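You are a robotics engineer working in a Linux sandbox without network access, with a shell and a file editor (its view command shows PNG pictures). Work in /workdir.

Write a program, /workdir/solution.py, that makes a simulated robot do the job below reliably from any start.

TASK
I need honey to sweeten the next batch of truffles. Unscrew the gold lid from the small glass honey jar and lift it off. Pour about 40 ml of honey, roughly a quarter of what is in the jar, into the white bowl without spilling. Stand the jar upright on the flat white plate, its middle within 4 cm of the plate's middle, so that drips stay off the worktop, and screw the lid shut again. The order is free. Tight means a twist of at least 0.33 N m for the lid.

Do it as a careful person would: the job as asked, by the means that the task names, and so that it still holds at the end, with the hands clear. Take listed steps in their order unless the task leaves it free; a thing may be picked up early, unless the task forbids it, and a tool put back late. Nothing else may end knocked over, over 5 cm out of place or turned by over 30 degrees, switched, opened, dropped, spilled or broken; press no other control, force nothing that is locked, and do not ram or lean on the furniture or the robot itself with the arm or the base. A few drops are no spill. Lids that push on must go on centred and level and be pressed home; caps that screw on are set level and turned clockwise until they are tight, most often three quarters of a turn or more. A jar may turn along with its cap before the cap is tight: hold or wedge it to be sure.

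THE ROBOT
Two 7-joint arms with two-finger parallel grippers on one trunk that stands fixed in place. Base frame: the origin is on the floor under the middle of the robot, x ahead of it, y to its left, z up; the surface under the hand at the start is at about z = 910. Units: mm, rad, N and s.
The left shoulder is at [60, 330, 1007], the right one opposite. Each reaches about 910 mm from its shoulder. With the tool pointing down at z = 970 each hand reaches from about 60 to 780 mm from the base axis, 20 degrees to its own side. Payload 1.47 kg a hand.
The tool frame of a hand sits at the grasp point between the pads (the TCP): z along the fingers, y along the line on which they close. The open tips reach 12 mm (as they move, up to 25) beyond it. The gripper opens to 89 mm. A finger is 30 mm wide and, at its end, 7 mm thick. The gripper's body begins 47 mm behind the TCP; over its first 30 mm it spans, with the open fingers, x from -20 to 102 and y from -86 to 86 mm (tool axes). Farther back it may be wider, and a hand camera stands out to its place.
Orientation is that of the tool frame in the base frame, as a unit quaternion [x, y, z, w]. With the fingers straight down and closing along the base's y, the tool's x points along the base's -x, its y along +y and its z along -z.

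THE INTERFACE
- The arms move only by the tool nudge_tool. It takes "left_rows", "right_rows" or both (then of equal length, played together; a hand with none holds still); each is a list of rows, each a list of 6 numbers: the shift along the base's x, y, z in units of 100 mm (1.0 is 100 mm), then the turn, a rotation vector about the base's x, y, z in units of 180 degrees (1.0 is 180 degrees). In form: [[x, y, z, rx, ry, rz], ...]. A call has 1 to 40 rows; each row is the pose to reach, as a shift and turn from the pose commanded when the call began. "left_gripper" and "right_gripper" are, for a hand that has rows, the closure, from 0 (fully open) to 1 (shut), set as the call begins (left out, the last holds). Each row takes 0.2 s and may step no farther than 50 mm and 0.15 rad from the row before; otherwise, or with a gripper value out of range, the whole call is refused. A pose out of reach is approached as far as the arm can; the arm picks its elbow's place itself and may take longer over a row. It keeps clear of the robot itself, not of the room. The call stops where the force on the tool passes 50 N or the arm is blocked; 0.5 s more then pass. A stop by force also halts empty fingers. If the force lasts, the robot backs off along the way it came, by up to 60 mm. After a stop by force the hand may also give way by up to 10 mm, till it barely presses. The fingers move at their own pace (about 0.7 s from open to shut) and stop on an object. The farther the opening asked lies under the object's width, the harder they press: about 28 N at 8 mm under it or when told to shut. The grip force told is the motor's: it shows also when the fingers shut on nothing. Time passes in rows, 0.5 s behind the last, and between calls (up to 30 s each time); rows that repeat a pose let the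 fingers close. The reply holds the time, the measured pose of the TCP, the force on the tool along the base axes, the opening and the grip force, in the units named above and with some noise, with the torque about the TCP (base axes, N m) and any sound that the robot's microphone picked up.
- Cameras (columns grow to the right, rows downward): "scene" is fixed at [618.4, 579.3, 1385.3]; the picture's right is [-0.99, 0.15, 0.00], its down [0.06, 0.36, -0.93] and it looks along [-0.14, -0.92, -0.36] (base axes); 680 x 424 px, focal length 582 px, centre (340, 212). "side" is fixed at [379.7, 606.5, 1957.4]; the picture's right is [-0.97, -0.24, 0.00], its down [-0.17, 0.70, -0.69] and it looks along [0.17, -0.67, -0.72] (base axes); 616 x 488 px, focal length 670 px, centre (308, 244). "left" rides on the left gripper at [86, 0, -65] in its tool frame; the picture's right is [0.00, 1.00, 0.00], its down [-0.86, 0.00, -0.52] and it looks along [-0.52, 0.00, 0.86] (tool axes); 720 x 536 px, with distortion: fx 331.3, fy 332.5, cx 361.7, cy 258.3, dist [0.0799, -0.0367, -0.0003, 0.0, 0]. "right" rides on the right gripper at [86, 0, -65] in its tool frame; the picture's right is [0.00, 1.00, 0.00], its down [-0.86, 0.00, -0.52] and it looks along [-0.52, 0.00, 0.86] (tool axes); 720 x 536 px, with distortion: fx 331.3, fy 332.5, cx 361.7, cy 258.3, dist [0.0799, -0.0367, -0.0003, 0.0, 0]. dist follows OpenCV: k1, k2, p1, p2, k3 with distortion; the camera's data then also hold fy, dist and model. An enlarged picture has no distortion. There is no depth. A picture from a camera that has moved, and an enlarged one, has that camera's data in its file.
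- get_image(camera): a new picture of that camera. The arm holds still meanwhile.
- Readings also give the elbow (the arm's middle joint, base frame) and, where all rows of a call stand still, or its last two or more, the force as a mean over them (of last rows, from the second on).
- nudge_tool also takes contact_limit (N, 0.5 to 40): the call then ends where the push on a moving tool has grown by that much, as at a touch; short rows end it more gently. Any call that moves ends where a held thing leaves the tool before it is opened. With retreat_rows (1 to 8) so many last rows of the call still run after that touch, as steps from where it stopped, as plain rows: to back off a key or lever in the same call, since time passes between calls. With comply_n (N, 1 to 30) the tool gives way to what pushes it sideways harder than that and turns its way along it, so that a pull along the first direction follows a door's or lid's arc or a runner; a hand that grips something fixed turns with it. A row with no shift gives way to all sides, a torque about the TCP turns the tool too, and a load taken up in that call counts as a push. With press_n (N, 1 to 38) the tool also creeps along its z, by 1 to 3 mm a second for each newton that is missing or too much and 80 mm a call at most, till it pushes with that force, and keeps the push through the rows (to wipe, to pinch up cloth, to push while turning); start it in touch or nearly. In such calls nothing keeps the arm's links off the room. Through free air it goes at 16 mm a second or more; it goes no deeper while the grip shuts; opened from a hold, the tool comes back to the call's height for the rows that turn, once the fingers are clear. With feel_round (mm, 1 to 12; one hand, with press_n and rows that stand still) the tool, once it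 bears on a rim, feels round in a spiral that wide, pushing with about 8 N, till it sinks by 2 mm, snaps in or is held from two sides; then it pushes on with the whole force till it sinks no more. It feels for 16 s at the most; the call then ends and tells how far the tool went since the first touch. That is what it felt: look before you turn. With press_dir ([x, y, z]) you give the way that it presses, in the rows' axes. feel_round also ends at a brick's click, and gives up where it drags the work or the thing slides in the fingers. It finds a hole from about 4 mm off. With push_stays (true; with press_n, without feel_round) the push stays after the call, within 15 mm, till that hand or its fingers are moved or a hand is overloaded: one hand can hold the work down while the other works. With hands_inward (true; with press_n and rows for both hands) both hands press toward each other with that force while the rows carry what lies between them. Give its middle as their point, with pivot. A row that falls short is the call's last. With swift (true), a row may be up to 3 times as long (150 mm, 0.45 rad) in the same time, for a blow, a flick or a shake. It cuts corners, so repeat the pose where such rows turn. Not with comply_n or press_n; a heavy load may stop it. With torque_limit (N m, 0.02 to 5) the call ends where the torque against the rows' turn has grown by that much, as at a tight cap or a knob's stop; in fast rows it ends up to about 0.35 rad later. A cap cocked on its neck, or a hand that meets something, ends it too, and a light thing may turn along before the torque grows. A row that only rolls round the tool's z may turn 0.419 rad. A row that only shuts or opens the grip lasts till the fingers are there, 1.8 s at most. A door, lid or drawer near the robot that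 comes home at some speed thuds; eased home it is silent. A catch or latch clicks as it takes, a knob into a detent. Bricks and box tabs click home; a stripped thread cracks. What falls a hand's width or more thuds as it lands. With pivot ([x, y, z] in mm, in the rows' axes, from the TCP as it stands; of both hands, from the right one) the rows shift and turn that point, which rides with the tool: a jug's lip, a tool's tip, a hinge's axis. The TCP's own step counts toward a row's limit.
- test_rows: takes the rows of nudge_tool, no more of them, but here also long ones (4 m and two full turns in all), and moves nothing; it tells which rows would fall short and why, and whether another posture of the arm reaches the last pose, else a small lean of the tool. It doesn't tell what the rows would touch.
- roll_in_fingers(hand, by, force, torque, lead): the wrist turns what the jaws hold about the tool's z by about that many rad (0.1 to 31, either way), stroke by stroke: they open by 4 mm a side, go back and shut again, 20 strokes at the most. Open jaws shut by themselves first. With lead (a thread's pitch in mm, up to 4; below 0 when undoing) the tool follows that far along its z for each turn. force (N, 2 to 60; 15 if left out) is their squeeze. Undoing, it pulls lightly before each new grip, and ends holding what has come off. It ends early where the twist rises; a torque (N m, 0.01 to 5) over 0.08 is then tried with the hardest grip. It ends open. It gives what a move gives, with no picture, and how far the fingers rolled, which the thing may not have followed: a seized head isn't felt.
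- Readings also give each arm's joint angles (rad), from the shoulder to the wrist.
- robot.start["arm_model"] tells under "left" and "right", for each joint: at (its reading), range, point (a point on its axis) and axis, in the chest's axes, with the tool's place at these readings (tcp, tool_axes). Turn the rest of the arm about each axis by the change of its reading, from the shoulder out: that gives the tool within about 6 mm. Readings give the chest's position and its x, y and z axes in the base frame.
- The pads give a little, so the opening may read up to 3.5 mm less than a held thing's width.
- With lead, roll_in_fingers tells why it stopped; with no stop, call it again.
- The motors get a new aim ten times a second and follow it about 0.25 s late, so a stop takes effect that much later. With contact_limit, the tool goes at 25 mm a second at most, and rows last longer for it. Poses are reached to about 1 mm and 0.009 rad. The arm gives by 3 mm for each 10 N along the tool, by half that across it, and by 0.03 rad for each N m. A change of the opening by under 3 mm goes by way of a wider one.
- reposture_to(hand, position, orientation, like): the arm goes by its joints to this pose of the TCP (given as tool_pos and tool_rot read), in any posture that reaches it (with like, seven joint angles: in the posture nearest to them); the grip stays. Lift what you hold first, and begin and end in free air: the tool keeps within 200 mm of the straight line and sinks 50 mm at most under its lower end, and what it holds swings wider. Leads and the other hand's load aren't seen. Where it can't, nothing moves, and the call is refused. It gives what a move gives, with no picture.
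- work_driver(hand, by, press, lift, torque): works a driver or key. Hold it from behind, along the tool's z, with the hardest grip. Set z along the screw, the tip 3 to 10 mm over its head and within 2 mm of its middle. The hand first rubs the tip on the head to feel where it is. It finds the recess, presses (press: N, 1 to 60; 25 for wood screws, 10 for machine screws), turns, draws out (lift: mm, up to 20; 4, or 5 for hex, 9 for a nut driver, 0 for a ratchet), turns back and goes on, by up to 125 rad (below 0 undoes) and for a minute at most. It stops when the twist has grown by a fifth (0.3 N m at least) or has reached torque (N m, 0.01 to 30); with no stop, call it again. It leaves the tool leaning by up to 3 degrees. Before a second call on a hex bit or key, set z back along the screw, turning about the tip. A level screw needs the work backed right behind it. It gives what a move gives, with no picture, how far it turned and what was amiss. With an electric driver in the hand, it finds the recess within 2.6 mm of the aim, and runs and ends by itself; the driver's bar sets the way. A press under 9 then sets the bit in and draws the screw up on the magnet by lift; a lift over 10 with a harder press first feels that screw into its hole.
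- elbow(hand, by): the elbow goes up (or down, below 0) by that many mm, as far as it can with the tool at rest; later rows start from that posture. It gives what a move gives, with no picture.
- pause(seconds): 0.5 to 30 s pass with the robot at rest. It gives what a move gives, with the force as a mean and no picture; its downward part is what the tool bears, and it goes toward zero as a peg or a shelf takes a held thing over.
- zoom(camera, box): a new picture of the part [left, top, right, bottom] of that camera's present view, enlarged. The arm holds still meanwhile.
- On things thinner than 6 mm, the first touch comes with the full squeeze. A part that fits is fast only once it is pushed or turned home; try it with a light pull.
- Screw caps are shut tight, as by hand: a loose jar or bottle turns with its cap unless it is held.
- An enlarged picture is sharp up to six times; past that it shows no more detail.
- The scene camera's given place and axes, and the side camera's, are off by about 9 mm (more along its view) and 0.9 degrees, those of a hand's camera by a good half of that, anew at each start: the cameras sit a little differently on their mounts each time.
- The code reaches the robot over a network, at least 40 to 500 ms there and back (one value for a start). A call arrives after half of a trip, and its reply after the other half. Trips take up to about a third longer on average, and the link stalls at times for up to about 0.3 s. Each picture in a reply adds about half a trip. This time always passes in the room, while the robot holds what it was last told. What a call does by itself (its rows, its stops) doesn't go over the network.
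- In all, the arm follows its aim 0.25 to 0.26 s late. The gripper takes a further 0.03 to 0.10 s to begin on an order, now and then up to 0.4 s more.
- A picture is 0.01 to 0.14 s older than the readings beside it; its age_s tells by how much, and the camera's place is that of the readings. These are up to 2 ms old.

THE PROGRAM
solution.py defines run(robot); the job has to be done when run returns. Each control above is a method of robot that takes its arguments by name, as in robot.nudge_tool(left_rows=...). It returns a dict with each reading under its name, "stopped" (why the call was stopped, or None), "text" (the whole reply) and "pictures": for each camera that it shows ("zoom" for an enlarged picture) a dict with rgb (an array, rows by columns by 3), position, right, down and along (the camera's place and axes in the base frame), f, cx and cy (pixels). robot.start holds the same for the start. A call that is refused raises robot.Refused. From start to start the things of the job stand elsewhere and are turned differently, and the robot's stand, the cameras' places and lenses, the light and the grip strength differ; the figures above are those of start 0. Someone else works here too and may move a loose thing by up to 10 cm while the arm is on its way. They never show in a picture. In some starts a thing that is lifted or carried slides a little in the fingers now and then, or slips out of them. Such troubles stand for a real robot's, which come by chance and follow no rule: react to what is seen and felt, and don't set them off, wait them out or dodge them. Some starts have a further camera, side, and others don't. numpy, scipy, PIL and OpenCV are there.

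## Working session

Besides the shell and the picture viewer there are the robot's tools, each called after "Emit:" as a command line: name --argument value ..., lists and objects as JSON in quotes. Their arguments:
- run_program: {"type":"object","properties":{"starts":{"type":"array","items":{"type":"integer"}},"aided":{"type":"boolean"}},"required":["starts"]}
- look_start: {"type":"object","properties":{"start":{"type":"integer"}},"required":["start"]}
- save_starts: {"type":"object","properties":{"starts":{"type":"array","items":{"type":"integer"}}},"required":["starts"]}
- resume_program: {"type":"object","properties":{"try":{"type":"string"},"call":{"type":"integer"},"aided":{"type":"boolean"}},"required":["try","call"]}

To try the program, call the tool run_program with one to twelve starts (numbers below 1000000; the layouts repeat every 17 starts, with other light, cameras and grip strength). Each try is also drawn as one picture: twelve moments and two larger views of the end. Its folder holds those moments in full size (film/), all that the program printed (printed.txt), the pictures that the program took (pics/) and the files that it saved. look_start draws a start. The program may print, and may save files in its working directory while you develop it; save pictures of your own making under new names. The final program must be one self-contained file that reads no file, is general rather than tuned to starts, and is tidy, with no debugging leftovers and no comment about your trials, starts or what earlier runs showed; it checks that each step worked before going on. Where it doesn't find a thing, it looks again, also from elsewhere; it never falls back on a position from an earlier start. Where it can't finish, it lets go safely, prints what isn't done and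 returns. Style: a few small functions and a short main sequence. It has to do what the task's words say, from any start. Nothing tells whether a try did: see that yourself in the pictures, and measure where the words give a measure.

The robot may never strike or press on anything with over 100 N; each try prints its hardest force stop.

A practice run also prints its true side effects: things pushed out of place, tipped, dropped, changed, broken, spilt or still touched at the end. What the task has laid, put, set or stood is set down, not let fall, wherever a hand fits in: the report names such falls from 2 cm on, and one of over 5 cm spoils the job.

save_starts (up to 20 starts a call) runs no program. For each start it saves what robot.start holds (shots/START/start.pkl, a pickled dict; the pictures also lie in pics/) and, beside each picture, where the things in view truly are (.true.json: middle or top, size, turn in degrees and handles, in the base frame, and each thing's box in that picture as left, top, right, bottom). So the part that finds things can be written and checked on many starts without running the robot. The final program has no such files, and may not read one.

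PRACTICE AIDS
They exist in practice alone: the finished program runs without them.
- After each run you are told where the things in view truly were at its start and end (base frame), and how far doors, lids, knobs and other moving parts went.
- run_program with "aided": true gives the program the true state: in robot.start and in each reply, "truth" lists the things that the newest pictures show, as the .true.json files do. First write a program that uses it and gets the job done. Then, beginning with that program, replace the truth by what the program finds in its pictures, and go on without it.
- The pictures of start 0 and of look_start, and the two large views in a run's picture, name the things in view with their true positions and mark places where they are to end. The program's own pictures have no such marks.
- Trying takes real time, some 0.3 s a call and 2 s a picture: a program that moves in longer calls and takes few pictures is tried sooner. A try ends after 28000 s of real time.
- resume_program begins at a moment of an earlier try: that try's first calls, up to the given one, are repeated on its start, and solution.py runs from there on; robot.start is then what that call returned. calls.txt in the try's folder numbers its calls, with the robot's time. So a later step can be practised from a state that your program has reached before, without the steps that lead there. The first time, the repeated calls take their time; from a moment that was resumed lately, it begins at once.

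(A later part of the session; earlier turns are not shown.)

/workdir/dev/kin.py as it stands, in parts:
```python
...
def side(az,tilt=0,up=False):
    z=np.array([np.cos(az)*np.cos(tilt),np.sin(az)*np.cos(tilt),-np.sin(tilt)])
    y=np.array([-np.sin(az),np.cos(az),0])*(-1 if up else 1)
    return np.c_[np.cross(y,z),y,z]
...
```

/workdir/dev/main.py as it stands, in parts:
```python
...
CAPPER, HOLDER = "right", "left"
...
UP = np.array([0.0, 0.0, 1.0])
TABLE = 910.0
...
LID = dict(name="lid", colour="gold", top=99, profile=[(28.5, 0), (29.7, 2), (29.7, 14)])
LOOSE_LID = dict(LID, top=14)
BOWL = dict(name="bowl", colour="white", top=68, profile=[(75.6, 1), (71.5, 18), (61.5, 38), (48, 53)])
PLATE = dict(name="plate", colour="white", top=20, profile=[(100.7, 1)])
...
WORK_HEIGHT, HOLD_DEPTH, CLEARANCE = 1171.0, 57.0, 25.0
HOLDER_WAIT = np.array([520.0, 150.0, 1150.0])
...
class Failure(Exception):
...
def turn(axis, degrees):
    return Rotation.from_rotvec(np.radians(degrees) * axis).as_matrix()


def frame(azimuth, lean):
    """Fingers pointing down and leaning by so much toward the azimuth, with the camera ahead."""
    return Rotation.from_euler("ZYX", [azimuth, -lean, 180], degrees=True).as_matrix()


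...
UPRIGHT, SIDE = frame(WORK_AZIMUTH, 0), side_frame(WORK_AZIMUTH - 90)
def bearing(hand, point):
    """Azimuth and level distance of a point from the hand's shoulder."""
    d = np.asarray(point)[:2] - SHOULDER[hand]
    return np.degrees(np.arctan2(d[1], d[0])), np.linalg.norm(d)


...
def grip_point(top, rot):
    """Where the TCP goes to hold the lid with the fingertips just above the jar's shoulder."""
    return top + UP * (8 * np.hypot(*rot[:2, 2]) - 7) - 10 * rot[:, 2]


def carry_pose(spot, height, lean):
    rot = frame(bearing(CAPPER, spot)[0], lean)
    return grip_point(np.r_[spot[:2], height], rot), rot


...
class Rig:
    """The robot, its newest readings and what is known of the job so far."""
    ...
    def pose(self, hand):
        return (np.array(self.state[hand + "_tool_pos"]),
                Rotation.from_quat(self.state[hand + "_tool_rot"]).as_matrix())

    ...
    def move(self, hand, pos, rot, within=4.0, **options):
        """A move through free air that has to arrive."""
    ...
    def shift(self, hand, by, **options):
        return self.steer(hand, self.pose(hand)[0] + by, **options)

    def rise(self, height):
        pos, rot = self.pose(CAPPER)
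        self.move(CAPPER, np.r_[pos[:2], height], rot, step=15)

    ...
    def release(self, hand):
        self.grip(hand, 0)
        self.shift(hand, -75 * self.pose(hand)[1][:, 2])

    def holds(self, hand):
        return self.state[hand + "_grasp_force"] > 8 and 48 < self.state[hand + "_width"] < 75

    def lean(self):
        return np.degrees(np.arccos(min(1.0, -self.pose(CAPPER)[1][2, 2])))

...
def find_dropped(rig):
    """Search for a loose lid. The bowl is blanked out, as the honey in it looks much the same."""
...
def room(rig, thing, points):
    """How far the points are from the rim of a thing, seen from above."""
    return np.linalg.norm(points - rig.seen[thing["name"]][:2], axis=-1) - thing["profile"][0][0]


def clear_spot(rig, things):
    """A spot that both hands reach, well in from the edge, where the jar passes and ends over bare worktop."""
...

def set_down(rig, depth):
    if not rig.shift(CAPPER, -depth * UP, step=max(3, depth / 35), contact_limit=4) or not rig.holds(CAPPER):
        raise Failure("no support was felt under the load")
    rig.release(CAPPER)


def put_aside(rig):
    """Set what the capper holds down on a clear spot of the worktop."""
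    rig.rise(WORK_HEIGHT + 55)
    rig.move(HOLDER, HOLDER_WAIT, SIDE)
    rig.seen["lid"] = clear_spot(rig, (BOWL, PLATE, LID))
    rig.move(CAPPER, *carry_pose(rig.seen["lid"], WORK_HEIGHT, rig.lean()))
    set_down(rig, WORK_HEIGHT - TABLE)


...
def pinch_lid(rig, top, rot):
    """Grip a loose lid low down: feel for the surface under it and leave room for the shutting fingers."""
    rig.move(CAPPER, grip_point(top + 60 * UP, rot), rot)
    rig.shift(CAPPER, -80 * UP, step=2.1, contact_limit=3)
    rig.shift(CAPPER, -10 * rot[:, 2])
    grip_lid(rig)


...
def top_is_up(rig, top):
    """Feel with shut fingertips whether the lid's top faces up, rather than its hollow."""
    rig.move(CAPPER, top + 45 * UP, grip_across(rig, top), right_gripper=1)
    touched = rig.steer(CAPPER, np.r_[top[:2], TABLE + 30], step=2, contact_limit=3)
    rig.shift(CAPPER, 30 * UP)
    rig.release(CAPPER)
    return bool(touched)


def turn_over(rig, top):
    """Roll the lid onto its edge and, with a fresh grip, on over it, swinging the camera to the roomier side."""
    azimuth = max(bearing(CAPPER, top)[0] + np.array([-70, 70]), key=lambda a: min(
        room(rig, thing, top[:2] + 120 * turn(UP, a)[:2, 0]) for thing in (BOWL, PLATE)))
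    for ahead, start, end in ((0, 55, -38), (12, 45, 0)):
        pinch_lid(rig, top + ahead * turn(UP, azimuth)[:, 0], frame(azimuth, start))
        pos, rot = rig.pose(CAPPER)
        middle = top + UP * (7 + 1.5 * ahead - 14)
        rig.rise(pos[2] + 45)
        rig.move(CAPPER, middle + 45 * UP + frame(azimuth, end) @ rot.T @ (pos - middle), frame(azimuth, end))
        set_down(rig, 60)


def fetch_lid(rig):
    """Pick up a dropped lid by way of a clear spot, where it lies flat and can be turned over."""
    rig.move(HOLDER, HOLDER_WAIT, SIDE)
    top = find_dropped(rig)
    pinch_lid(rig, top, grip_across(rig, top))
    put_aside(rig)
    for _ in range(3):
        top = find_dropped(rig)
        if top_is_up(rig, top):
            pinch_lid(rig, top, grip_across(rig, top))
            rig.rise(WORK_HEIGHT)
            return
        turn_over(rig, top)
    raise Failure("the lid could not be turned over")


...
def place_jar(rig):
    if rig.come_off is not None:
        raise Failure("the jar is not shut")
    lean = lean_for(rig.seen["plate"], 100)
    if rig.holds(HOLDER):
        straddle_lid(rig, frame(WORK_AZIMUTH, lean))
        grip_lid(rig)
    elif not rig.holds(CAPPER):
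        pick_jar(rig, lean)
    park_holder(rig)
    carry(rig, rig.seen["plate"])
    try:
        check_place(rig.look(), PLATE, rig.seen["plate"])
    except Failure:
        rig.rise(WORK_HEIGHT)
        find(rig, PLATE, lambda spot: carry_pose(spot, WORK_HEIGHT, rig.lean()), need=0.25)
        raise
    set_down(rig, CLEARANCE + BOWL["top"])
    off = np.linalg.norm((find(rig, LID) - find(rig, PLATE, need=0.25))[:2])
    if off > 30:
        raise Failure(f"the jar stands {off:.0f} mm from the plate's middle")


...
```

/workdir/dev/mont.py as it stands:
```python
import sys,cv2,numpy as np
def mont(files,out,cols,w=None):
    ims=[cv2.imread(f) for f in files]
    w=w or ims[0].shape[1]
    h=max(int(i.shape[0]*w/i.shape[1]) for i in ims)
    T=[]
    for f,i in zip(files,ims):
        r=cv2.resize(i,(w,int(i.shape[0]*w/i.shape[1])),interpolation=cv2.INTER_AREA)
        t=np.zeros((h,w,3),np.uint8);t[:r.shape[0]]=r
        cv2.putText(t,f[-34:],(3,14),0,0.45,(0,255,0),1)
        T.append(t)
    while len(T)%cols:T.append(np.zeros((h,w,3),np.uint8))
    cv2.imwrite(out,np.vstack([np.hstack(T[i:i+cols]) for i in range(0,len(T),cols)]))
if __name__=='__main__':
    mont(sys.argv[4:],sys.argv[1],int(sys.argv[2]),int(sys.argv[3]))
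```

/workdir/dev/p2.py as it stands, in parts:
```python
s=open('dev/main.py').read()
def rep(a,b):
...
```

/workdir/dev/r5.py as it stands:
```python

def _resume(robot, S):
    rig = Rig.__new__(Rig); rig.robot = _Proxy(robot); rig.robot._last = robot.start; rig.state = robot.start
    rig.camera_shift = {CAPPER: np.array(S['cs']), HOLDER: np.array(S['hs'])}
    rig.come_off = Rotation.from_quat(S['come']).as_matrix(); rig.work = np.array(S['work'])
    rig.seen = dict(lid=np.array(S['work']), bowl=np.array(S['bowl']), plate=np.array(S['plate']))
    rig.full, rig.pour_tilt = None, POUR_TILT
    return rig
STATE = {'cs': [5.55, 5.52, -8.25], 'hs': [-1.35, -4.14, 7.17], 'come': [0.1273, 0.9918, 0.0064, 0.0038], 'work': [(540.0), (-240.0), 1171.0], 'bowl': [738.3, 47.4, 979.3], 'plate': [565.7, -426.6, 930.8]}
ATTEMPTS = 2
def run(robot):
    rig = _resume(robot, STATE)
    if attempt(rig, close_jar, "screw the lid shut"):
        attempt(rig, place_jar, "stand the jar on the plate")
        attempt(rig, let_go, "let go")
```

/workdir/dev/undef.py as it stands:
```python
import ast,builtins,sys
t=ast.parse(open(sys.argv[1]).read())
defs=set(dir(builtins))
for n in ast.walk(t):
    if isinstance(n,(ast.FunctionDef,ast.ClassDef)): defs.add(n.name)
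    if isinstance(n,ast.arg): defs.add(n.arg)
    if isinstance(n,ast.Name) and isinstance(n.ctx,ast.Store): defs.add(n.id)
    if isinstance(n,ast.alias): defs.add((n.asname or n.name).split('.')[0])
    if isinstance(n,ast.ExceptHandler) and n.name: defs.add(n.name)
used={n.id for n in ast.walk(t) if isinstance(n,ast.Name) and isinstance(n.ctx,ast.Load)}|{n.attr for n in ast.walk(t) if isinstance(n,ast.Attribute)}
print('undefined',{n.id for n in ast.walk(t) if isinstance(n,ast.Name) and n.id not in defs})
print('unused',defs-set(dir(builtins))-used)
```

View /workdir/dev/m.png

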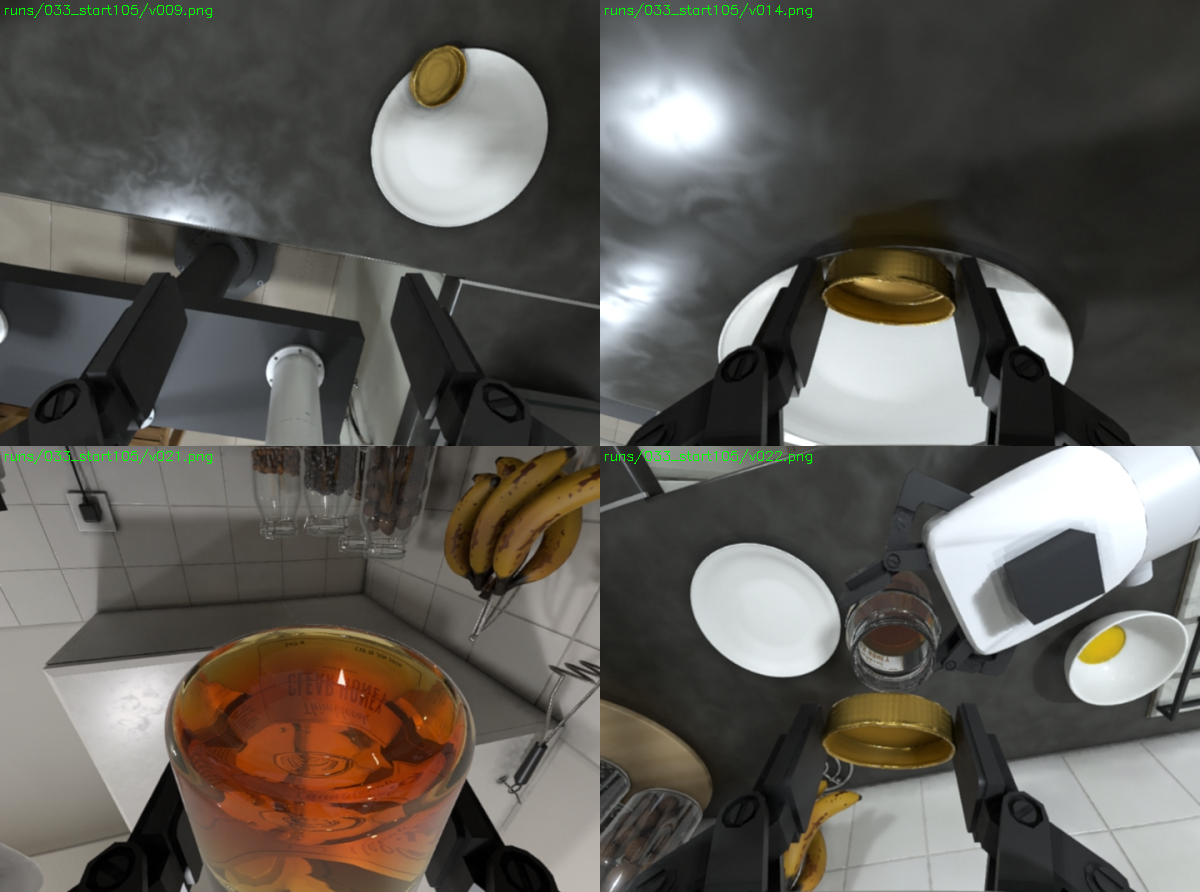

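```bash
cd /workdir; python - <<'EOF'
s=open('dev/main.py').read()
def rep(a,b):
    global s
    assert s.count(a)==1,(s.count(a),a)
    s=s.replace(a,b)
rep('''    rig.rise(WORK_HEIGHT + 55)
    rig.move(HOLDER, HOLDER_WAIT, SIDE)
    rig.seen["lid"] = clear_spot(rig, (BOWL, PLATE, LID))
    rig.move(CAPPER, *carry_pose(rig.seen["lid"], WORK_HEIGHT, rig.lean()))
    set_down(rig, WORK_HEIGHT - TABLE)
''','''    height = min(rig.pose(CAPPER)[0][2] + 90, WORK_HEIGHT + 55)
    rig.rise(height)
    rig.move(HOLDER, HOLDER_WAIT, SIDE)
    rig.seen["lid"] = clear_spot(rig, (BOWL, PLATE, LID))
    rig.move(CAPPER, *carry_pose(rig.seen["lid"], height, rig.lean()))
    set_down(rig, height - TABLE)
''')
rep('''    for ahead, start, end in ((0, 55, -38), (12, 45, 0)):
        pinch_lid(rig, top + ahead * turn(UP, azimuth)[:, 0], frame(azimuth, start))
        pos, rot = rig.pose(CAPPER)
        middle = top + UP * (7 + 1.5 * ahead - 14)
''','''    for ahead, height, start, end in ((0, 7, 55, -38), (12, 30, 45, 0)):
        pinch_lid(rig, top + turn(UP, azimuth) @ [ahead, 0, height], frame(azimuth, start))
        middle, (pos, rot) = np.r_[top[:2], TABLE + height], rig.pose(CAPPER)
''')
rep('''    rig.move(CAPPER, grip_point(top + 60 * UP, rot), rot)
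    rig.shift(CAPPER, -80 * UP, step=2.1, contact_limit=3)
''','''    rig.move(CAPPER, grip_point(top + 45 * UP, rot), rot)
    rig.shift(CAPPER, -80 * UP, step=2.1, contact_limit=3)
''')
open('dev/main.py','w').write(s)
EOF
cat >> dev/r5.py <<'EOF'
_g = Rig.grip
def _g2(self, hand, c):
    _g(self, hand, c)
    if self.pose(CAPPER)[0][2] < 1000: self.robot.get_image(camera=CAPPER)
Rig.grip = _g2
EOF
python dev/undef.py dev/main.py; cat dev/main.py dev/dbg.py dev/r5.py > solution.py
```

```text
undefined set()
unused {'run', '_', '__init__'}
```

Emit:
resume_program --try "031_start105" --call 83 --aided true

```text
start 105: the program ran to its end; ended at 466 s after 92 calls; force stops 0; side effects: honey jar is still touched; picture: runs/034_start105/film.png
truly, at the start (base frame, mm): honey jar middle [544.0, -209.0, 958.0], turned 44.0 degrees; cereal bowl middle [738.0, 45.0, 944.0], turned -6.0 degrees; side plate top [564.0, -429.0, 916.0], turned 6.0 degrees; lid middle [544.0, -209.0, 1002.0], turned 44.0 degrees; food processor dial middle [148.0, -529.0, 981.0], turned to 0.0 degrees (shut 0.0, open 60.0); spark button middle [485.0, 299.0, 920.0], slid to -0.0 (shut 0.0, open 3.0); small burner cap middle [615.0, 294.0, 938.0], turned -90.0 degrees; front right hob knob middle [487.0, 363.0, 927.0], turned to 0.0 degrees (shut 0.0, open 160.0)
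truly, at the end (base frame, mm): honey jar middle [519.0, 151.0, 1151.0], turned 38.0 degrees; cereal bowl middle [738.0, 45.0, 944.0], turned -6.0 degrees; side plate top [563.0, -429.0, 916.0], turned 5.0 degrees; lid middle [488.0, -117.0, 917.0], turned 68.0 degrees; spark button middle [485.0, 299.0, 920.0], slid to -0.0 (shut 0.0, open 3.0); front right hob knob middle [487.0, 363.0, 927.0], turned to 0.0 degrees (shut 0.0, open 160.0); pan support middle [715.0, 302.0, 934.0], turned -90.0 degrees; back right hob knob middle [487.0, 419.0, 927.0], turned to 0.0 degrees (shut 0.0, open 160.0); side plate middle [563.0, -429.0, 920.0], turned 5.0 degrees; back left hob knob middle [487.0, 475.0, 927.0], turned to 0.0 degrees (shut 0.0, open 160.0); oven timer dial middle [406.0, 345.0, 781.0], turned to 0.0 degrees (shut 0.0, open 270.0); fridge door middle [433.0, -102.0, 509.0], turned to 0.0 degrees (shut 0.0, open 95.0); front left hob knob middle [487.0, 531.0, 927.0], turned to 0.0 degrees (shut 0.0, open 160.0)
truly, parts that move: food processor dial turns from 0 (shut) to 60 (open) degrees: 0 at the start, 0 to 0 on the way, 0 at the end; spark button slides from 0 (shut) to 3 (open) mm: -0 at the start, -0 to -0 on the way, -0 at the end; front right hob knob turns from 0 (shut) to 160 (open) degrees: 0 at the start, 0 to 0 on the way, 0 at the end; back right hob knob turns from 0 (shut) to 160 (open) degrees: 0 at the start, 0 to 0 on the way, 0 at the end; back left hob knob turns from 0 (shut) to 160 (open) degrees: 0 at the start, 0 to 0 on the way, 0 at the end; oven timer dial turns from 0 (shut) to 270 (open) degrees: 0 at the start, 0 to 0 on the way, 0 at the end; front left hob knob turns from 0 (shut) to 160 (open) degrees: 0 at the start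, 0 to 0 on the way, 0 at the end; fridge door turns from 0 (shut) to 95 (open) degrees: 0 at the start, 0 to 0 on the way, 0 at the end
[45] retry close_jar: the lid was missed
[92] retry close_jar: the lid was missed
Not done: screw the lid shut (the lid was missed)
```

```bash
cd /workdir; cat > dev/show.sh <<'EOF'
# show.sh log from to : compact log of the capper
cut -c1-260 $1 | grep -v "^      L" | sed 's/honey jar [^;]*;//; s/cereal bowl [^;]*;//; s/ T\[[^]]*\]//; s/ q\[.*//; s/nudge_tool//; s/the force on the tool changed.*/touch/; s/right_//g' | awk '/^\[/{printf "\n"} {sub(/^ +/," "); printf "%s", $0}' | awk -v a=$2 -v b=$3 -F'[][]' '$2>=a && $2<=b' | cut -c1-250
EOF
bash dev/show.sh runs/034_start105/log.txt 14 46; python dev/mont.py dev/m.png 3 480 $(ls runs/034_start105/v0*.png | sed -n 4,12p)
```

```text
[14] tNone get_image {'camera': 'right'}   lid [627.0, -384.0, 934.0] tilt 160 yaw 58.0; # pinch_lid None
[15] t276.8  {'rows': 7} R p[630.1, -385.5, 1040.0] F[-0.2, 0.0, -0.2] w58.5 g27.6
[16] t278.8  {'left_rows': 1} R p[630.2, -385.3, 1040.0] F[-0.3, 0.2, 0.7] w58.5 g28.5 # clear_spot [ 520. -180. 1171.]
[17] t281.1  {'rows': 7} R p[520.1, -178.5, 1044.4] F[-0.4, -0.4, 0.0] w58.5 g28.0
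[18] t288.0  {'rows': 36, 'contact_limit': 4} R p[521.3, -178.2, 944.3] F[-0.5, 0.2, 0.9] w58.5 g28.3 stopped in row 30 (right hand): touch
[19] t289.5  {'rows': 1, 'gripper': 0} R p[521.9, -177.6, 944.3] F[0.08, -0.11, -0.1] w88.3 g0.0
[20] tNone get_image {'camera': 'right'}   lid [521.0, -177.0, 917.0] tilt 180 yaw 43.0;
[21] t291.7  {'rows': 3} R p[521.4, -179.4, 1020.8] F[0.3, 0.4, 0.3] w88.3 g0.1
[22] t294.1  {'rows': 6} R p[443.9, -207.5, 1174.3] F[-0.5, 0.3, -0.1] w88.3 g0.0
[23] tNone get_image {'camera': 'right'}   lid [521.0, -177.0, 917.0] tilt 180 yaw 43.0; # fit_round lid [ 521.6 -175.7  941.2] match 0.93 # fit_round lid [ 521.5 -175.7  941.5] match 0.97 # fit_round lid [ 521.5 -175.4  939.5] match 0.96 # locate li
[24] t298.0  {'rows': 6, 'gripper': 1} R p[521.8, -173.7, 985.8] F[-0.6, 0.7, -0.3] w0.0 g21.4
[25] t303.6  {'rows': 23, 'contact_limit': 3} R p[520.1, -175.3, 940.1] F[-0.4, 0.4, -0.1] w0.0 g21.5
[26] t304.7  {'rows': 1} R p[519.6, -174.4, 968.5] F[-0.5, 0.3, -0.6] w0.0 g22.2
[27] t306.5  {'rows': 1, 'gripper': 0} R p[519.9, -174.3, 968.5] F[0.08, 0.07, 0.32] w88.7 g0.0
[28] tNone get_image {'camera': 'right'}   lid [521.0, -177.0, 917.0] tilt 180 yaw 43.0;
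[29] t308.7  {'rows': 3} R p[521.2, -177.1, 1043.1] F[-0.2, -0.2, -0.1] w88.7 g0.0 # top_is_up False
[30] t312.6  {'rows': 11} R p[519.7, -181.2, 999.8] F[-0.1, -0.2, -0.1] w88.7 g0.0
[31] t320.8  {'rows': 39, 'contact_limit': 3} R p[520.7, -181.0, 929.0] F[1.1, 0.1, -0.9] w88.7 g0.0 stopped in row 37 (right hand): touch
[32] t322.1  {'rows': 1} R p[518.8, -188.6, 934.7] F[-0.5, 1.5, -1.1] w88.7 g0.1
[33] t324.2  {'rows': 1, 'gripper': 1} R p[519.2, -188.6, 934.6] F[-0.17, -0.04, 0.28] w58.8 g27.8
[34] tNone get_image {'camera': 'right'}   lid [520.0, -177.0, 917.0] tilt 180 yaw 43.0; # pinch_lid None
[35] t326.7  {'rows': 4} R p[519.4, -190.6, 977.8] F[0.7, 0.2, 0.1] w58.8 g27.7
[36] t330.8  {'rows': 12} R p[520.7, -157.0, 976.1] F[0.4, 0.8, 0.0] w58.8 g27.9
[37] t334.0  {'rows': 21, 'contact_limit': 4} R p[521.3, -156.6, 950.6] F[-0.4, 0.1, 0.5] w58.8 g28.1 stopped in row 11 (right hand): touch
[38] t336.2  {'rows': 1, 'gripper': 0} R p[522.1, -155.8, 951.7] F[0.27, 0.01, 0.08] w88.8 g0.1
[39] tNone get_image {'camera': 'right'}   lid [520.0, -214.0, 917.0] tilt 180 yaw 36.0;
[40] t338.4  {'rows': 3} R p[520.0, -111.6, 1010.0] F[0.7, 0.1, -0.2] w88.8 g0.1
[41] t341.6  {'rows': 11} R p[524.1, -169.7, 1023.4] F[-0.2, 0.2, 0.2] w88.8 g0.1
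[42] t350.3  {'rows': 39, 'contact_limit': 3} R p[524.1, -170.0, 942.3] F[0.9, 0.9, -0.2] w88.8 g0.0
[43] t351.6  {'rows': 1} R p[523.9, -175.7, 950.1] F[0.9, -0.1, 0.5] w88.8 g0.1
[44] t353.4  {'rows': 1, 'gripper': 1} R p[523.9, -176.1, 950.0] F[-0.05, -0.01, -0.14] w0.0 g22.4
[45] tNone get_image {'camera': 'right'}   lid [520.0, -214.0, 917.0] tilt 180 yaw 36.0; # pinch_lid FAILURE the lid was missed # turn_over FAILURE the lid was missed # fetch_lid FAILURE the lid was missed # regain_lid FAILURE the lid was missed # ST
[46] t355.7  {'rows': 1, 'gripper': 0} R p[523.9, -176.0, 950.0] F[-0.35, 0.14, 0.01] w88.6 g0.0
```

View /workdir/dev/m.png

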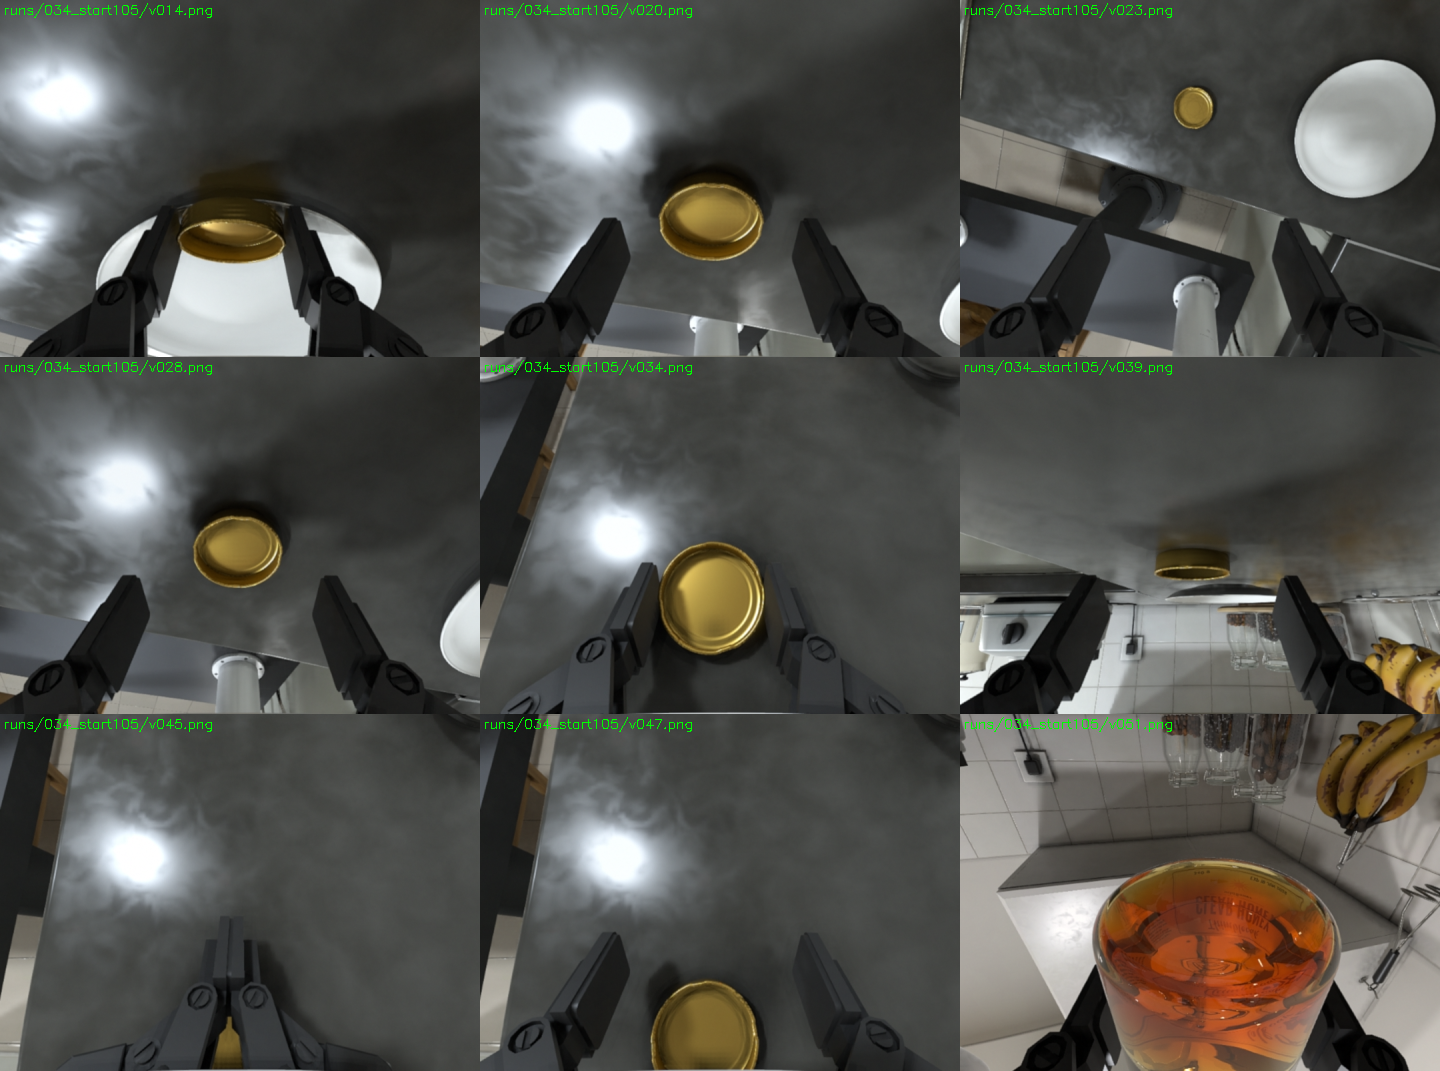

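```bash
cd /workdir; python - <<'EOF'
s=open('dev/main.py').read()
a=s.index('def turn_over'); b=s.index('def fetch_lid')
s=s[:a]+'''def turn_over(rig, top):
    """Stand the lid on its edge and roll it on over between the pads, toward the roomier side."""
    ways = turn(UP, bearing(CAPPER, top)[0] + 70), turn(UP, bearing(CAPPER, top)[0] - 70)
    way = max(ways, key=lambda way: min(room(rig, thing, top[:2] + 100 * way[:2, 0]) for thing in (BOWL, PLATE)))
    pinch_lid(rig, top, way @ frame(0, 55))
    rig.rise(TABLE + 65)
    rig.move(CAPPER, rig.pose(CAPPER)[0], way @ frame(0, -28))
    rig.shift(CAPPER, -40 * UP, step=3, contact_limit=3)
    rig.shift(CAPPER, 22 * way[:, 0], step=1.5, press_n=10, press_dir=[0, 0, -1])
    rig.release(CAPPER)


'''+s[b:]
s=s.replace('''        top = find_dropped(rig)
        if top_is_up''','''        top = np.r_[find_dropped(rig)[:2], TABLE + LOOSE_LID["top"]]
        if top_is_up''')
open('dev/main.py','w').write(s)
EOF
sed -n '84,86p;110,114p' runs/034_start105/calls.txt; wc -l runs/034_start105/calls.txt
cat > dev/r6.py <<'EOF'
def run(robot):
    rig = _resume(robot, STATE); rig.seen['lid'] = np.array([520., -180, 924])
    _s = Rig.shift
    def s2(self, hand, by, **o):
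        r = _s(self, hand, by, **o)
        if 'press_n' in o or 'contact_limit' in o: self.robot.get_image(camera=CAPPER)
        return r
    Rig.shift = s2
    for _ in range(3):
        top = np.r_[find_dropped(rig)[:2], TABLE + 14]
        print('top up', top_is_up(rig, top))
        turn_over(rig, top)
    rig.robot.get_image(camera=CAPPER)
EOF
python dev/undef.py dev/main.py; cat dev/main.py dev/dbg.py dev/r5.py dev/r6.py > solution.py
```

```text
84 243.7 s nudge_tool
85 245.2 s nudge_tool
86 248.4 s nudge_tool
110 306.5 s nudge_tool
111 307.0 s get_image
112 308.7 s nudge_tool
113 312.6 s nudge_tool
114 320.8 s nudge_tool
175 runs/034_start105/calls.txt
undefined set()
unused {'__init__', 'run', '_'}
```

Emit:
resume_program --try "034_start105" --call 104 --aided true

```text
start 105: the program ran to its end; ended at 427 s after 70 calls; force stops 0; side effects: honey jar is still touched; picture: runs/035_start105/film.png
truly, at the start (base frame, mm): honey jar middle [544.0, -209.0, 958.0], turned 44.0 degrees; cereal bowl middle [738.0, 45.0, 944.0], turned -6.0 degrees; side plate top [564.0, -429.0, 916.0], turned 6.0 degrees; lid middle [544.0, -209.0, 1002.0], turned 44.0 degrees; food processor dial middle [148.0, -529.0, 981.0], turned to 0.0 degrees (shut 0.0, open 60.0); spark button middle [485.0, 299.0, 920.0], slid to -0.0 (shut 0.0, open 3.0); small burner cap middle [615.0, 294.0, 938.0], turned -90.0 degrees; front right hob knob middle [487.0, 363.0, 927.0], turned to 0.0 degrees (shut 0.0, open 160.0)
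truly, at the end (base frame, mm): honey jar middle [520.0, 152.0, 1151.0], turned 42.0 degrees; cereal bowl middle [738.0, 45.0, 944.0], turned -6.0 degrees; side plate top [564.0, -429.0, 916.0], turned 6.0 degrees; lid middle [526.0, -221.0, 917.0], turned -7.0 degrees; side plate middle [564.0, -429.0, 920.0], turned 6.0 degrees; small burner cap middle [615.0, 294.0, 938.0], turned -90.0 degrees; spark button middle [485.0, 299.0, 920.0], slid to -0.0 (shut 0.0, open 3.0); front right hob knob middle [487.0, 363.0, 927.0], turned to 0.0 degrees (shut 0.0, open 160.0); pan support middle [715.0, 302.0, 934.0], turned -90.0 degrees; back right hob knob middle [487.0, 419.0, 927.0], turned to 0.0 degrees (shut 0.0, open 160.0); back left hob knob middle [487.0, 475.0, 927.0], turned to 0.0 degrees (shut 0.0, open 160.0); orange middle [780.0, 418.0, 1007.0], turned 30.0 degrees; orange middle [738.0, 477.0, 1004.0], turned -44.0 degrees; oven timer dial middle [406.0, 345.0, 781.0], turned to 0.0 degrees (shut 0.0, open 270.0); front left hob knob middle [487.0, 531.0, 927.0], turned to 0.0 degrees (shut 0.0, open 160.0); green apple middle [791.0, 496.0, 1050.0], turned -65.0 degrees
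truly, parts that move: food processor dial turns from 0 (shut) to 60 (open) degrees: 0 at the start, 0 to 0 on the way, 0 at the end; spark button slides from 0 (shut) to 3 (open) mm: -0 at the start, -0 to -0 on the way, -0 at the end; front right hob knob turns from 0 (shut) to 160 (open) degrees: 0 at the start, 0 to 0 on the way, 0 at the end; back right hob knob turns from 0 (shut) to 160 (open) degrees: 0 at the start, 0 to 0 on the way, 0 at the end; back left hob knob turns from 0 (shut) to 160 (open) degrees: 0 at the start, 0 to 0 on the way, 0 at the end; oven timer dial turns from 0 (shut) to 270 (open) degrees: 0 at the start, 0 to 0 on the way, 0 at the end; front left hob knob turns from 0 (shut) to 160 (open) degrees: 0 at the start, 0 to 0 on the way, 0 at the end; fridge door turns from 0 (shut) to 95 (open) degrees: 0 at the start, 0 to 0 on the way, 0 at the end
top up False
top up False
top up True
```

```bash
cd /workdir; bash dev/show.sh runs/035_start105/log.txt 8 70 | cut -c1-200; python dev/mont.py dev/m.png 4 360 $(ls runs/035_start105/v0*.png | sed -n 3,22p)
```

```text
[8] t303.5  {'rows': 3} R p[521.8, -174.7, 1043.1] F[-0.4, 0.0, 0.7] w88.7 g0.1 # top_is_up False
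[9] t307.4  {'rows': 11} R p[520.8, -182.8, 974.2] F[0.3, 0.0, 0.2] w88.7 g0.1
[10] t313.1  {'rows': 39, 'contact_limit': 3} R p[520.2, -183.4, 929.3] F[-0.2, 0.1, 0.6] w88.7 g0.1 stopped in row 24 (right hand): touch
[11] tNone get_image {'camera': 'right'}   lid [522.0, -178.0, 917.0] tilt 180 yaw 46.0;
[12] t315.1  {'rows': 1} R p[519.9, -190.8, 935.2] F[-0.2, -0.2, 0.2] w88.7 g0.1
[13] t318.0  {'rows': 1, 'gripper': 1} R p[520.8, -191.4, 935.3] F[-0.15, -0.14, 0.25] w59.2 g27.9
[14] tNone get_image {'camera': 'right'}   lid [521.0, -179.0, 917.0] tilt 180 yaw 46.0; # pinch_lid None
[15] t320.2  {'rows': 3} R p[521.6, -191.3, 973.9] F[0.6, 0.0, 0.1] w59.2 g27.9
[16] t323.5  {'rows': 11} R p[521.5, -191.4, 976.4] F[0.1, 0.4, -0.3] w51.7 g3.2
[17] t324.6  {'rows': 14, 'contact_limit': 3} R p[521.7, -191.2, 976.2] F[-0.2, 0.4, -0.2] w0.0 g20.1 stopped in row 1 (right hand): the held thing left the tool; the commanded pose is now the measure
[18] tNone get_image {'camera': 'right'}   lid [523.0, -245.0, 917.0] tilt 180 yaw 40.0;
[19] t329.1  {'rows': 15, 'press_n': 10, 'press_dir': [0, 0, -1]} R p[523.6, -171.8, 938.4] F[-0.2, -6.4, 10.7] w0.0 g20.2
[20] tNone get_image {'camera': 'right'}   lid [523.0, -245.0, 917.0] tilt 180 yaw 40.0;
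[21] t331.9  {'rows': 1, 'gripper': 0} R p[523.6, -171.8, 938.2] F[-0.02, 0.09, 0.5] w88.4 g0.1
[22] tNone get_image {'camera': 'right'}   lid [523.0, -245.0, 917.0] tilt 180 yaw 40.0;
[23] t334.2  {'rows': 3} R p[521.4, -135.7, 999.0] F[0.8, -1.2, 0.2] w88.4 g0.2 # turn_over None
[24] t337.3  {'rows': 11} R p[446.5, -200.6, 1176.0] F[-0.4, 0.1, 0.4] w88.4 g0.1
[25] tNone get_image {'camera': 'right'}   lid [523.0, -245.0, 917.0] tilt 180 yaw 40.0; # fit_round lid [ 523.5 -240.5  938.9] match 0.94 # fit_round lid [ 529.2 -245.1  881.9] match 0.44 # fit_round
[26] t340.7  {'rows': 7, 'gripper': 1} R p[521.9, -238.7, 969.1] F[-0.7, -0.3, 0.8] w0.0 g22.1
[27] t344.6  {'rows': 15, 'contact_limit': 3} R p[524.3, -241.8, 940.6] F[0.5, -0.9, -0.8] w0.0 g21.9
[28] t346.0  {'rows': 1} R p[524.2, -242.1, 970.3] F[0.2, -0.3, -0.8] w0.0 g22.3
[29] t347.7  {'rows': 1, 'gripper': 0} R p[524.2, -241.9, 969.7] F[0.16, 0.14, 0.03] w88.9 g0.1
[30] tNone get_image {'camera': 'right'}   lid [523.0, -245.0, 917.0] tilt 180 yaw 40.0;
[31] t349.9  {'rows': 3} R p[524.8, -243.5, 1042.1] F[-0.8, -0.7, 0.2] w88.9 g0.1 # top_is_up False
[32] t353.1  {'rows': 11} R p[522.3, -246.4, 977.3] F[0.9, 0.5, -1.1] w88.9 g0.0
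[33] t359.1  {'rows': 39, 'contact_limit': 3} R p[522.3, -248.6, 929.3] F[-0.3, 0.2, 0.9] w88.9 g0.1 stopped in row 25 (right hand): touch
[34] tNone get_image {'camera': 'right'}   lid [523.0, -245.0, 917.0] tilt 180 yaw 40.0;
[35] t360.8  {'rows': 1} R p[520.8, -256.5, 935.1] F[0.2, 0.2, 0.7] w88.9 g0.2
[36] t362.8  {'rows': 1, 'gripper': 1} R p[520.9, -256.3, 934.7] F[0.17, 0.05, -0.04] w59.4 g28.0
[37] tNone get_image {'camera': 'right'}   lid [523.0, -245.0, 917.0] tilt 180 yaw 39.0; # pinch_lid None
[38] t365.1  {'rows': 3} R p[520.2, -255.5, 974.8] F[-0.1, 0.2, -0.2] w59.4 g27.8
[39] t368.3  {'rows': 11} R p[520.1, -255.4, 975.7] F[-0.2, 0.1, 0.1] w59.4 g27.4
[40] t371.1  {'rows': 14, 'contact_limit': 3} R p[520.7, -256.0, 953.8] F[0.1, -0.1, 0.6] w59.4 g27.9 stopped in row 9 (right hand): touch
[41] tNone get_image {'camera': 'right'}   lid [518.0, -272.0, 940.0] tilt 97 yaw -1.0;
[42] t375.6  {'rows': 15, 'press_n': 10, 'press_dir': [0, 0, -1]} R p[524.4, -234.4, 950.1] F[-2.5, -2.0, 6.0] w59.4 g27.7
[43] tNone get_image {'camera': 'right'}   lid [522.0, -250.0, 939.0] tilt 58 yaw -40.0;
[44] t378.2  {'rows': 1, 'gripper': 0} R p[524.7, -233.6, 950.0] F[0.11, 0.28, 0.07] w88.8 g0.1
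[45] tNone get_image {'camera': 'right'}   lid [519.0, -231.0, 917.0] tilt 0 yaw -26.0;
[46] t380.3  {'rows': 3} R p[528.6, -200.2, 1011.0] F[-0.4, 0.1, 1.0] w88.8 g0.0 # turn_over None
[47] t383.6  {'rows': 11} R p[450.7, -253.4, 1178.9] F[0.4, 0.2, -0.3] w88.8 g0.0
[48] tNone get_image {'camera': 'right'}   lid [519.0, -231.0, 917.0] tilt 0 yaw -26.0; # fit_round lid [ 520.1 -229.1  933.7] match 0.86 # fit_round lid [ 519.7 -228.7  931.3] match 0.86 # fit_round 
[49] t386.8  {'rows': 7, 'gripper': 1} R p[519.5, -231.1, 968.9] F[0.7, -0.1, -0.6] w0.0 g22.3
[50] t390.5  {'rows': 15, 'contact_limit': 3} R p[520.8, -229.0, 948.2] F[-0.2, -0.6, 0.5] w0.0 g22.0 stopped in row 14 (right hand): touch
[51] t391.6  {'rows': 1} R p[522.8, -227.8, 976.4] F[-0.5, -0.1, -0.4] w0.0 g22.4
[52] t393.5  {'rows': 1, 'gripper': 0} R p[522.6, -227.8, 977.1] F[0.03, -0.15, -0.21] w88.7 g0.0
[53] tNone get_image {'camera': 'right'}   lid [519.0, -231.0, 917.0] tilt 0 yaw -26.0;
[54] t395.6  {'rows': 3} R p[522.2, -226.7, 1051.6] F[-0.1, -0.9, 0.6] w88.7 g0.1 # top_is_up True
[55] t398.8  {'rows': 11} R p[517.0, -239.7, 974.9] F[-0.2, -0.4, 0.4] w88.7 g0.0
[56] t404.7  {'rows': 39, 'contact_limit': 3} R p[517.1, -238.2, 929.5] F[-0.3, 0.3, 0.3] w88.7 g0.0 stopped in row 24 (right hand): touch
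[57] tNone get_image {'camera': 'right'}   lid [519.0, -231.0, 917.0] tilt 0 yaw -26.0;
[58] t406.5  {'rows': 1} R p[515.7, -245.6, 934.9] F[0.4, 0.3, 0.7] w88.7 g0.2
[59] t408.5  {'rows': 1, 'gripper': 1} R p[516.0, -245.4, 934.7] F[-0.13, 0.22, 0.07] w59.0 g28.2
[60] tNone get_image {'camera': 'right'}   lid [518.0, -231.0, 917.0] tilt 0 yaw -26.0; # pinch_lid None
[61] t410.8  {'rows': 3} R p[515.9, -244.8, 975.8] F[-0.2, 0.2, -0.1] w59.0 g28.3
[62] t414.0  {'rows': 11} R p[517.0, -245.7, 975.8] F[-0.7, 0.6, -0.6] w59.0 g28.0
[63] t416.6  {'rows': 14, 'contact_limit': 3} R p[516.9, -246.5, 957.4] F[-0.6, -0.4, -0.2] w59.0 g27.7 stopped in row 8 (right hand): touch
[64] tNone get_image {'camera': 'right'}   lid [515.0, -262.0, 940.0] tilt 83 yaw -10.0;
[65] t421.3  {'rows': 15, 'press_n': 10, 'press_dir': [0, 0, -1]} R p[520.2, -227.6, 953.6] F[-0.3, -3.8, 7.7] w58.6 g28.4
[66] tNone get_image {'camera': 'right'}   lid [518.0, -243.0, 940.0] tilt 114 yaw 1.0;
[67] t423.9  {'rows': 1, 'gripper': 0} R p[520.0, -226.4, 953.8] F[-0.15, 0.01, 0.2] w88.8 g0.0
[68] tNone get_image {'camera': 'right'}   lid [526.0, -221.0, 917.0] tilt 180 yaw -7.0;
[69] t426.0  {'rows': 3} R p[524.1, -189.9, 1016.0] F[-0.7, -0.4, 0.0] w88.8 g0.0 # turn_over None
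[70] tNone get_image {'camera': 'right'}   lid [526.0, -221.0, 917.0] tilt 180 yaw -7.0;
```

View /workdir/dev/m.png

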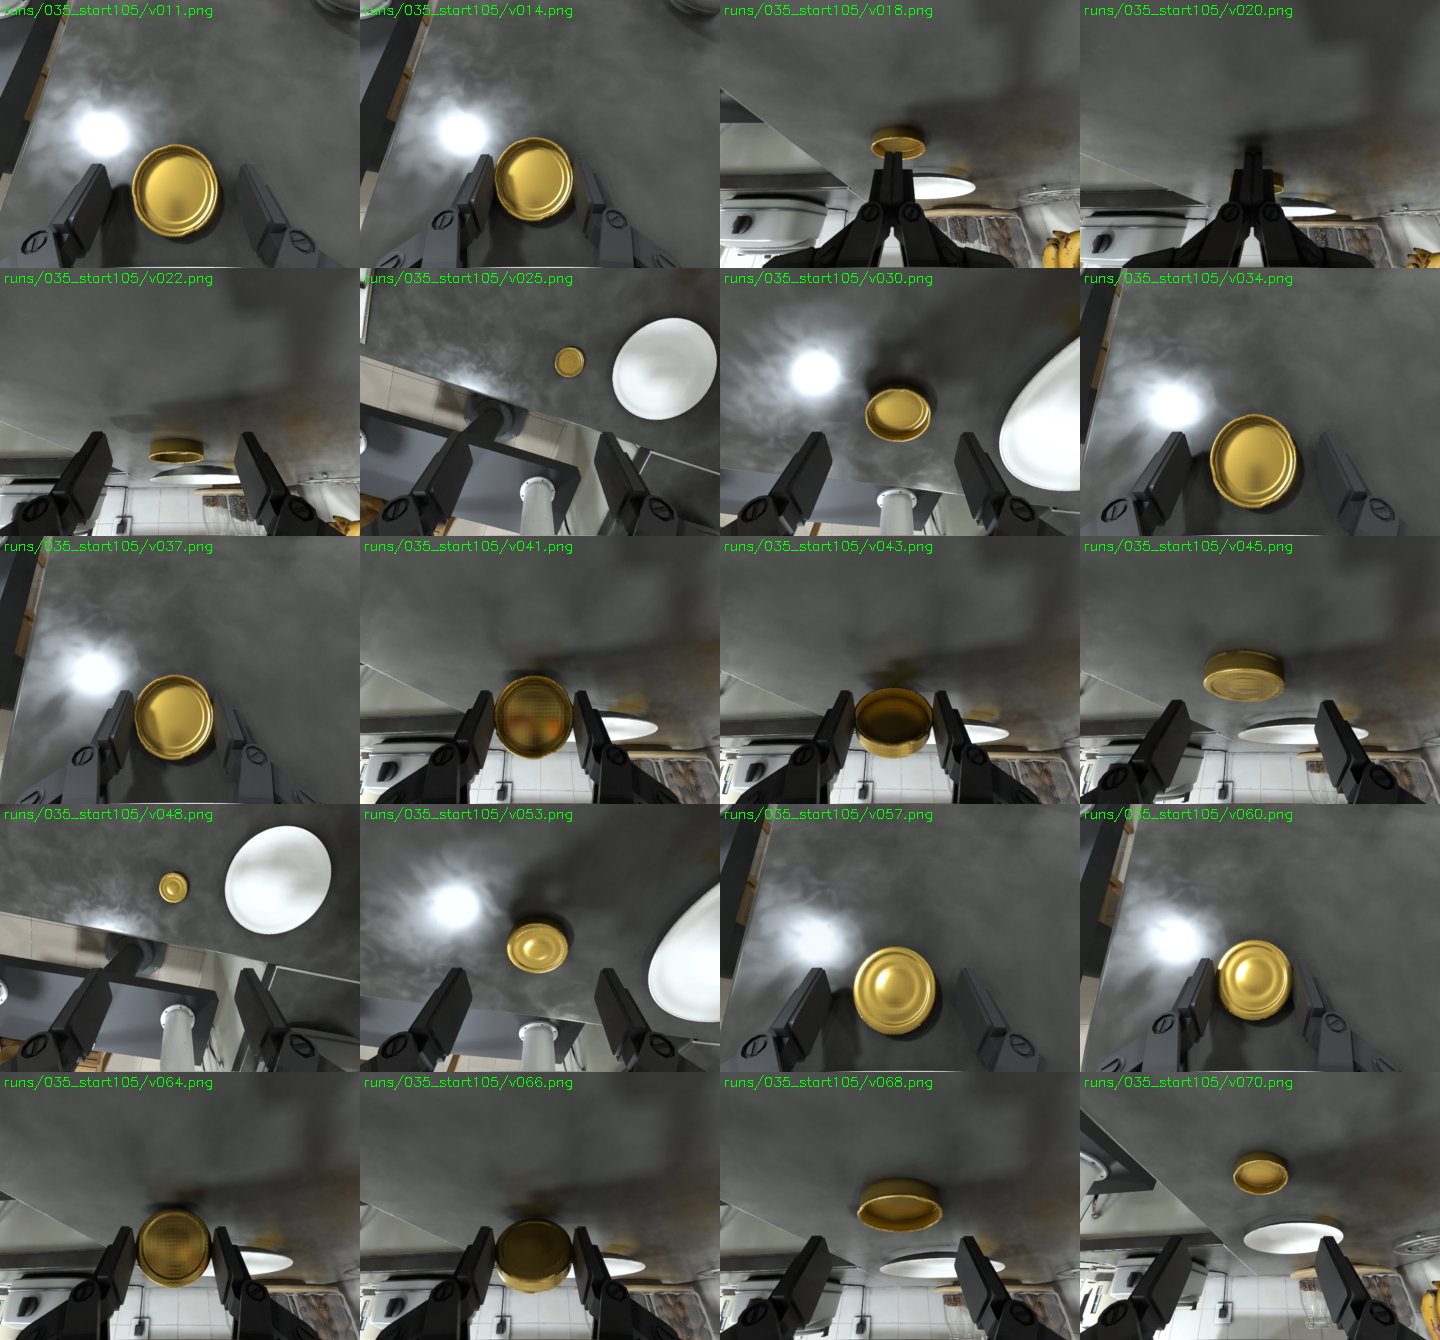

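```bash
cd /workdir; python - <<'EOF'
s=open('dev/main.py').read()
def rep(a,b):
    global s
    assert s.count(a)==1,(s.count(a),a)
    s=s.replace(a,b)
rep('''def set_down(rig, depth):
    if not rig.shift(CAPPER, -depth * UP, step=max(3, depth / 35), contact_limit=4) or not rig.holds(CAPPER):
        raise Failure("no support was felt under the load")
    rig.release(CAPPER)
''','''def touch_down(rig, depth):
    if not rig.shift(CAPPER, -depth * UP, step=max(3, depth / 35), contact_limit=4) or not rig.holds(CAPPER):
        raise Failure("no support was felt under the load")
''')
rep('''    set_down(rig, height - TABLE)
''','''    touch_down(rig, height - TABLE)
    rig.release(CAPPER)
''')
rep('''    set_down(rig, CLEARANCE + BOWL["top"])
''','''    touch_down(rig, CLEARANCE + BOWL["top"])
    rig.release(CAPPER)
''')
rep('''    rig.shift(CAPPER, -40 * UP, step=3, contact_limit=3)
    rig.shift(CAPPER, 22 * way[:, 0], step=1.5,''','''    touch_down(rig, 35)
    rig.shift(CAPPER, 28 * way[:, 0], step=1.5,''')
rep('''    rig.shift(CAPPER, -10 * rot[:, 2])
''','''    rig.shift(CAPPER, -10 * rot[2, 2] * UP)
''')
rep('TABLE + 30], step=2','TABLE + 32], step=2')
open('dev/main.py','w').write(s)
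EOF
python dev/undef.py dev/main.py; sed -i 's/^ATTEMPTS = 2/ATTEMPTS = 3/' dev/r5.py; cat dev/main.py dev/dbg.py dev/r5.py > solution.py
```

```text
undefined set()
unused {'run', '__init__', '_'}
```

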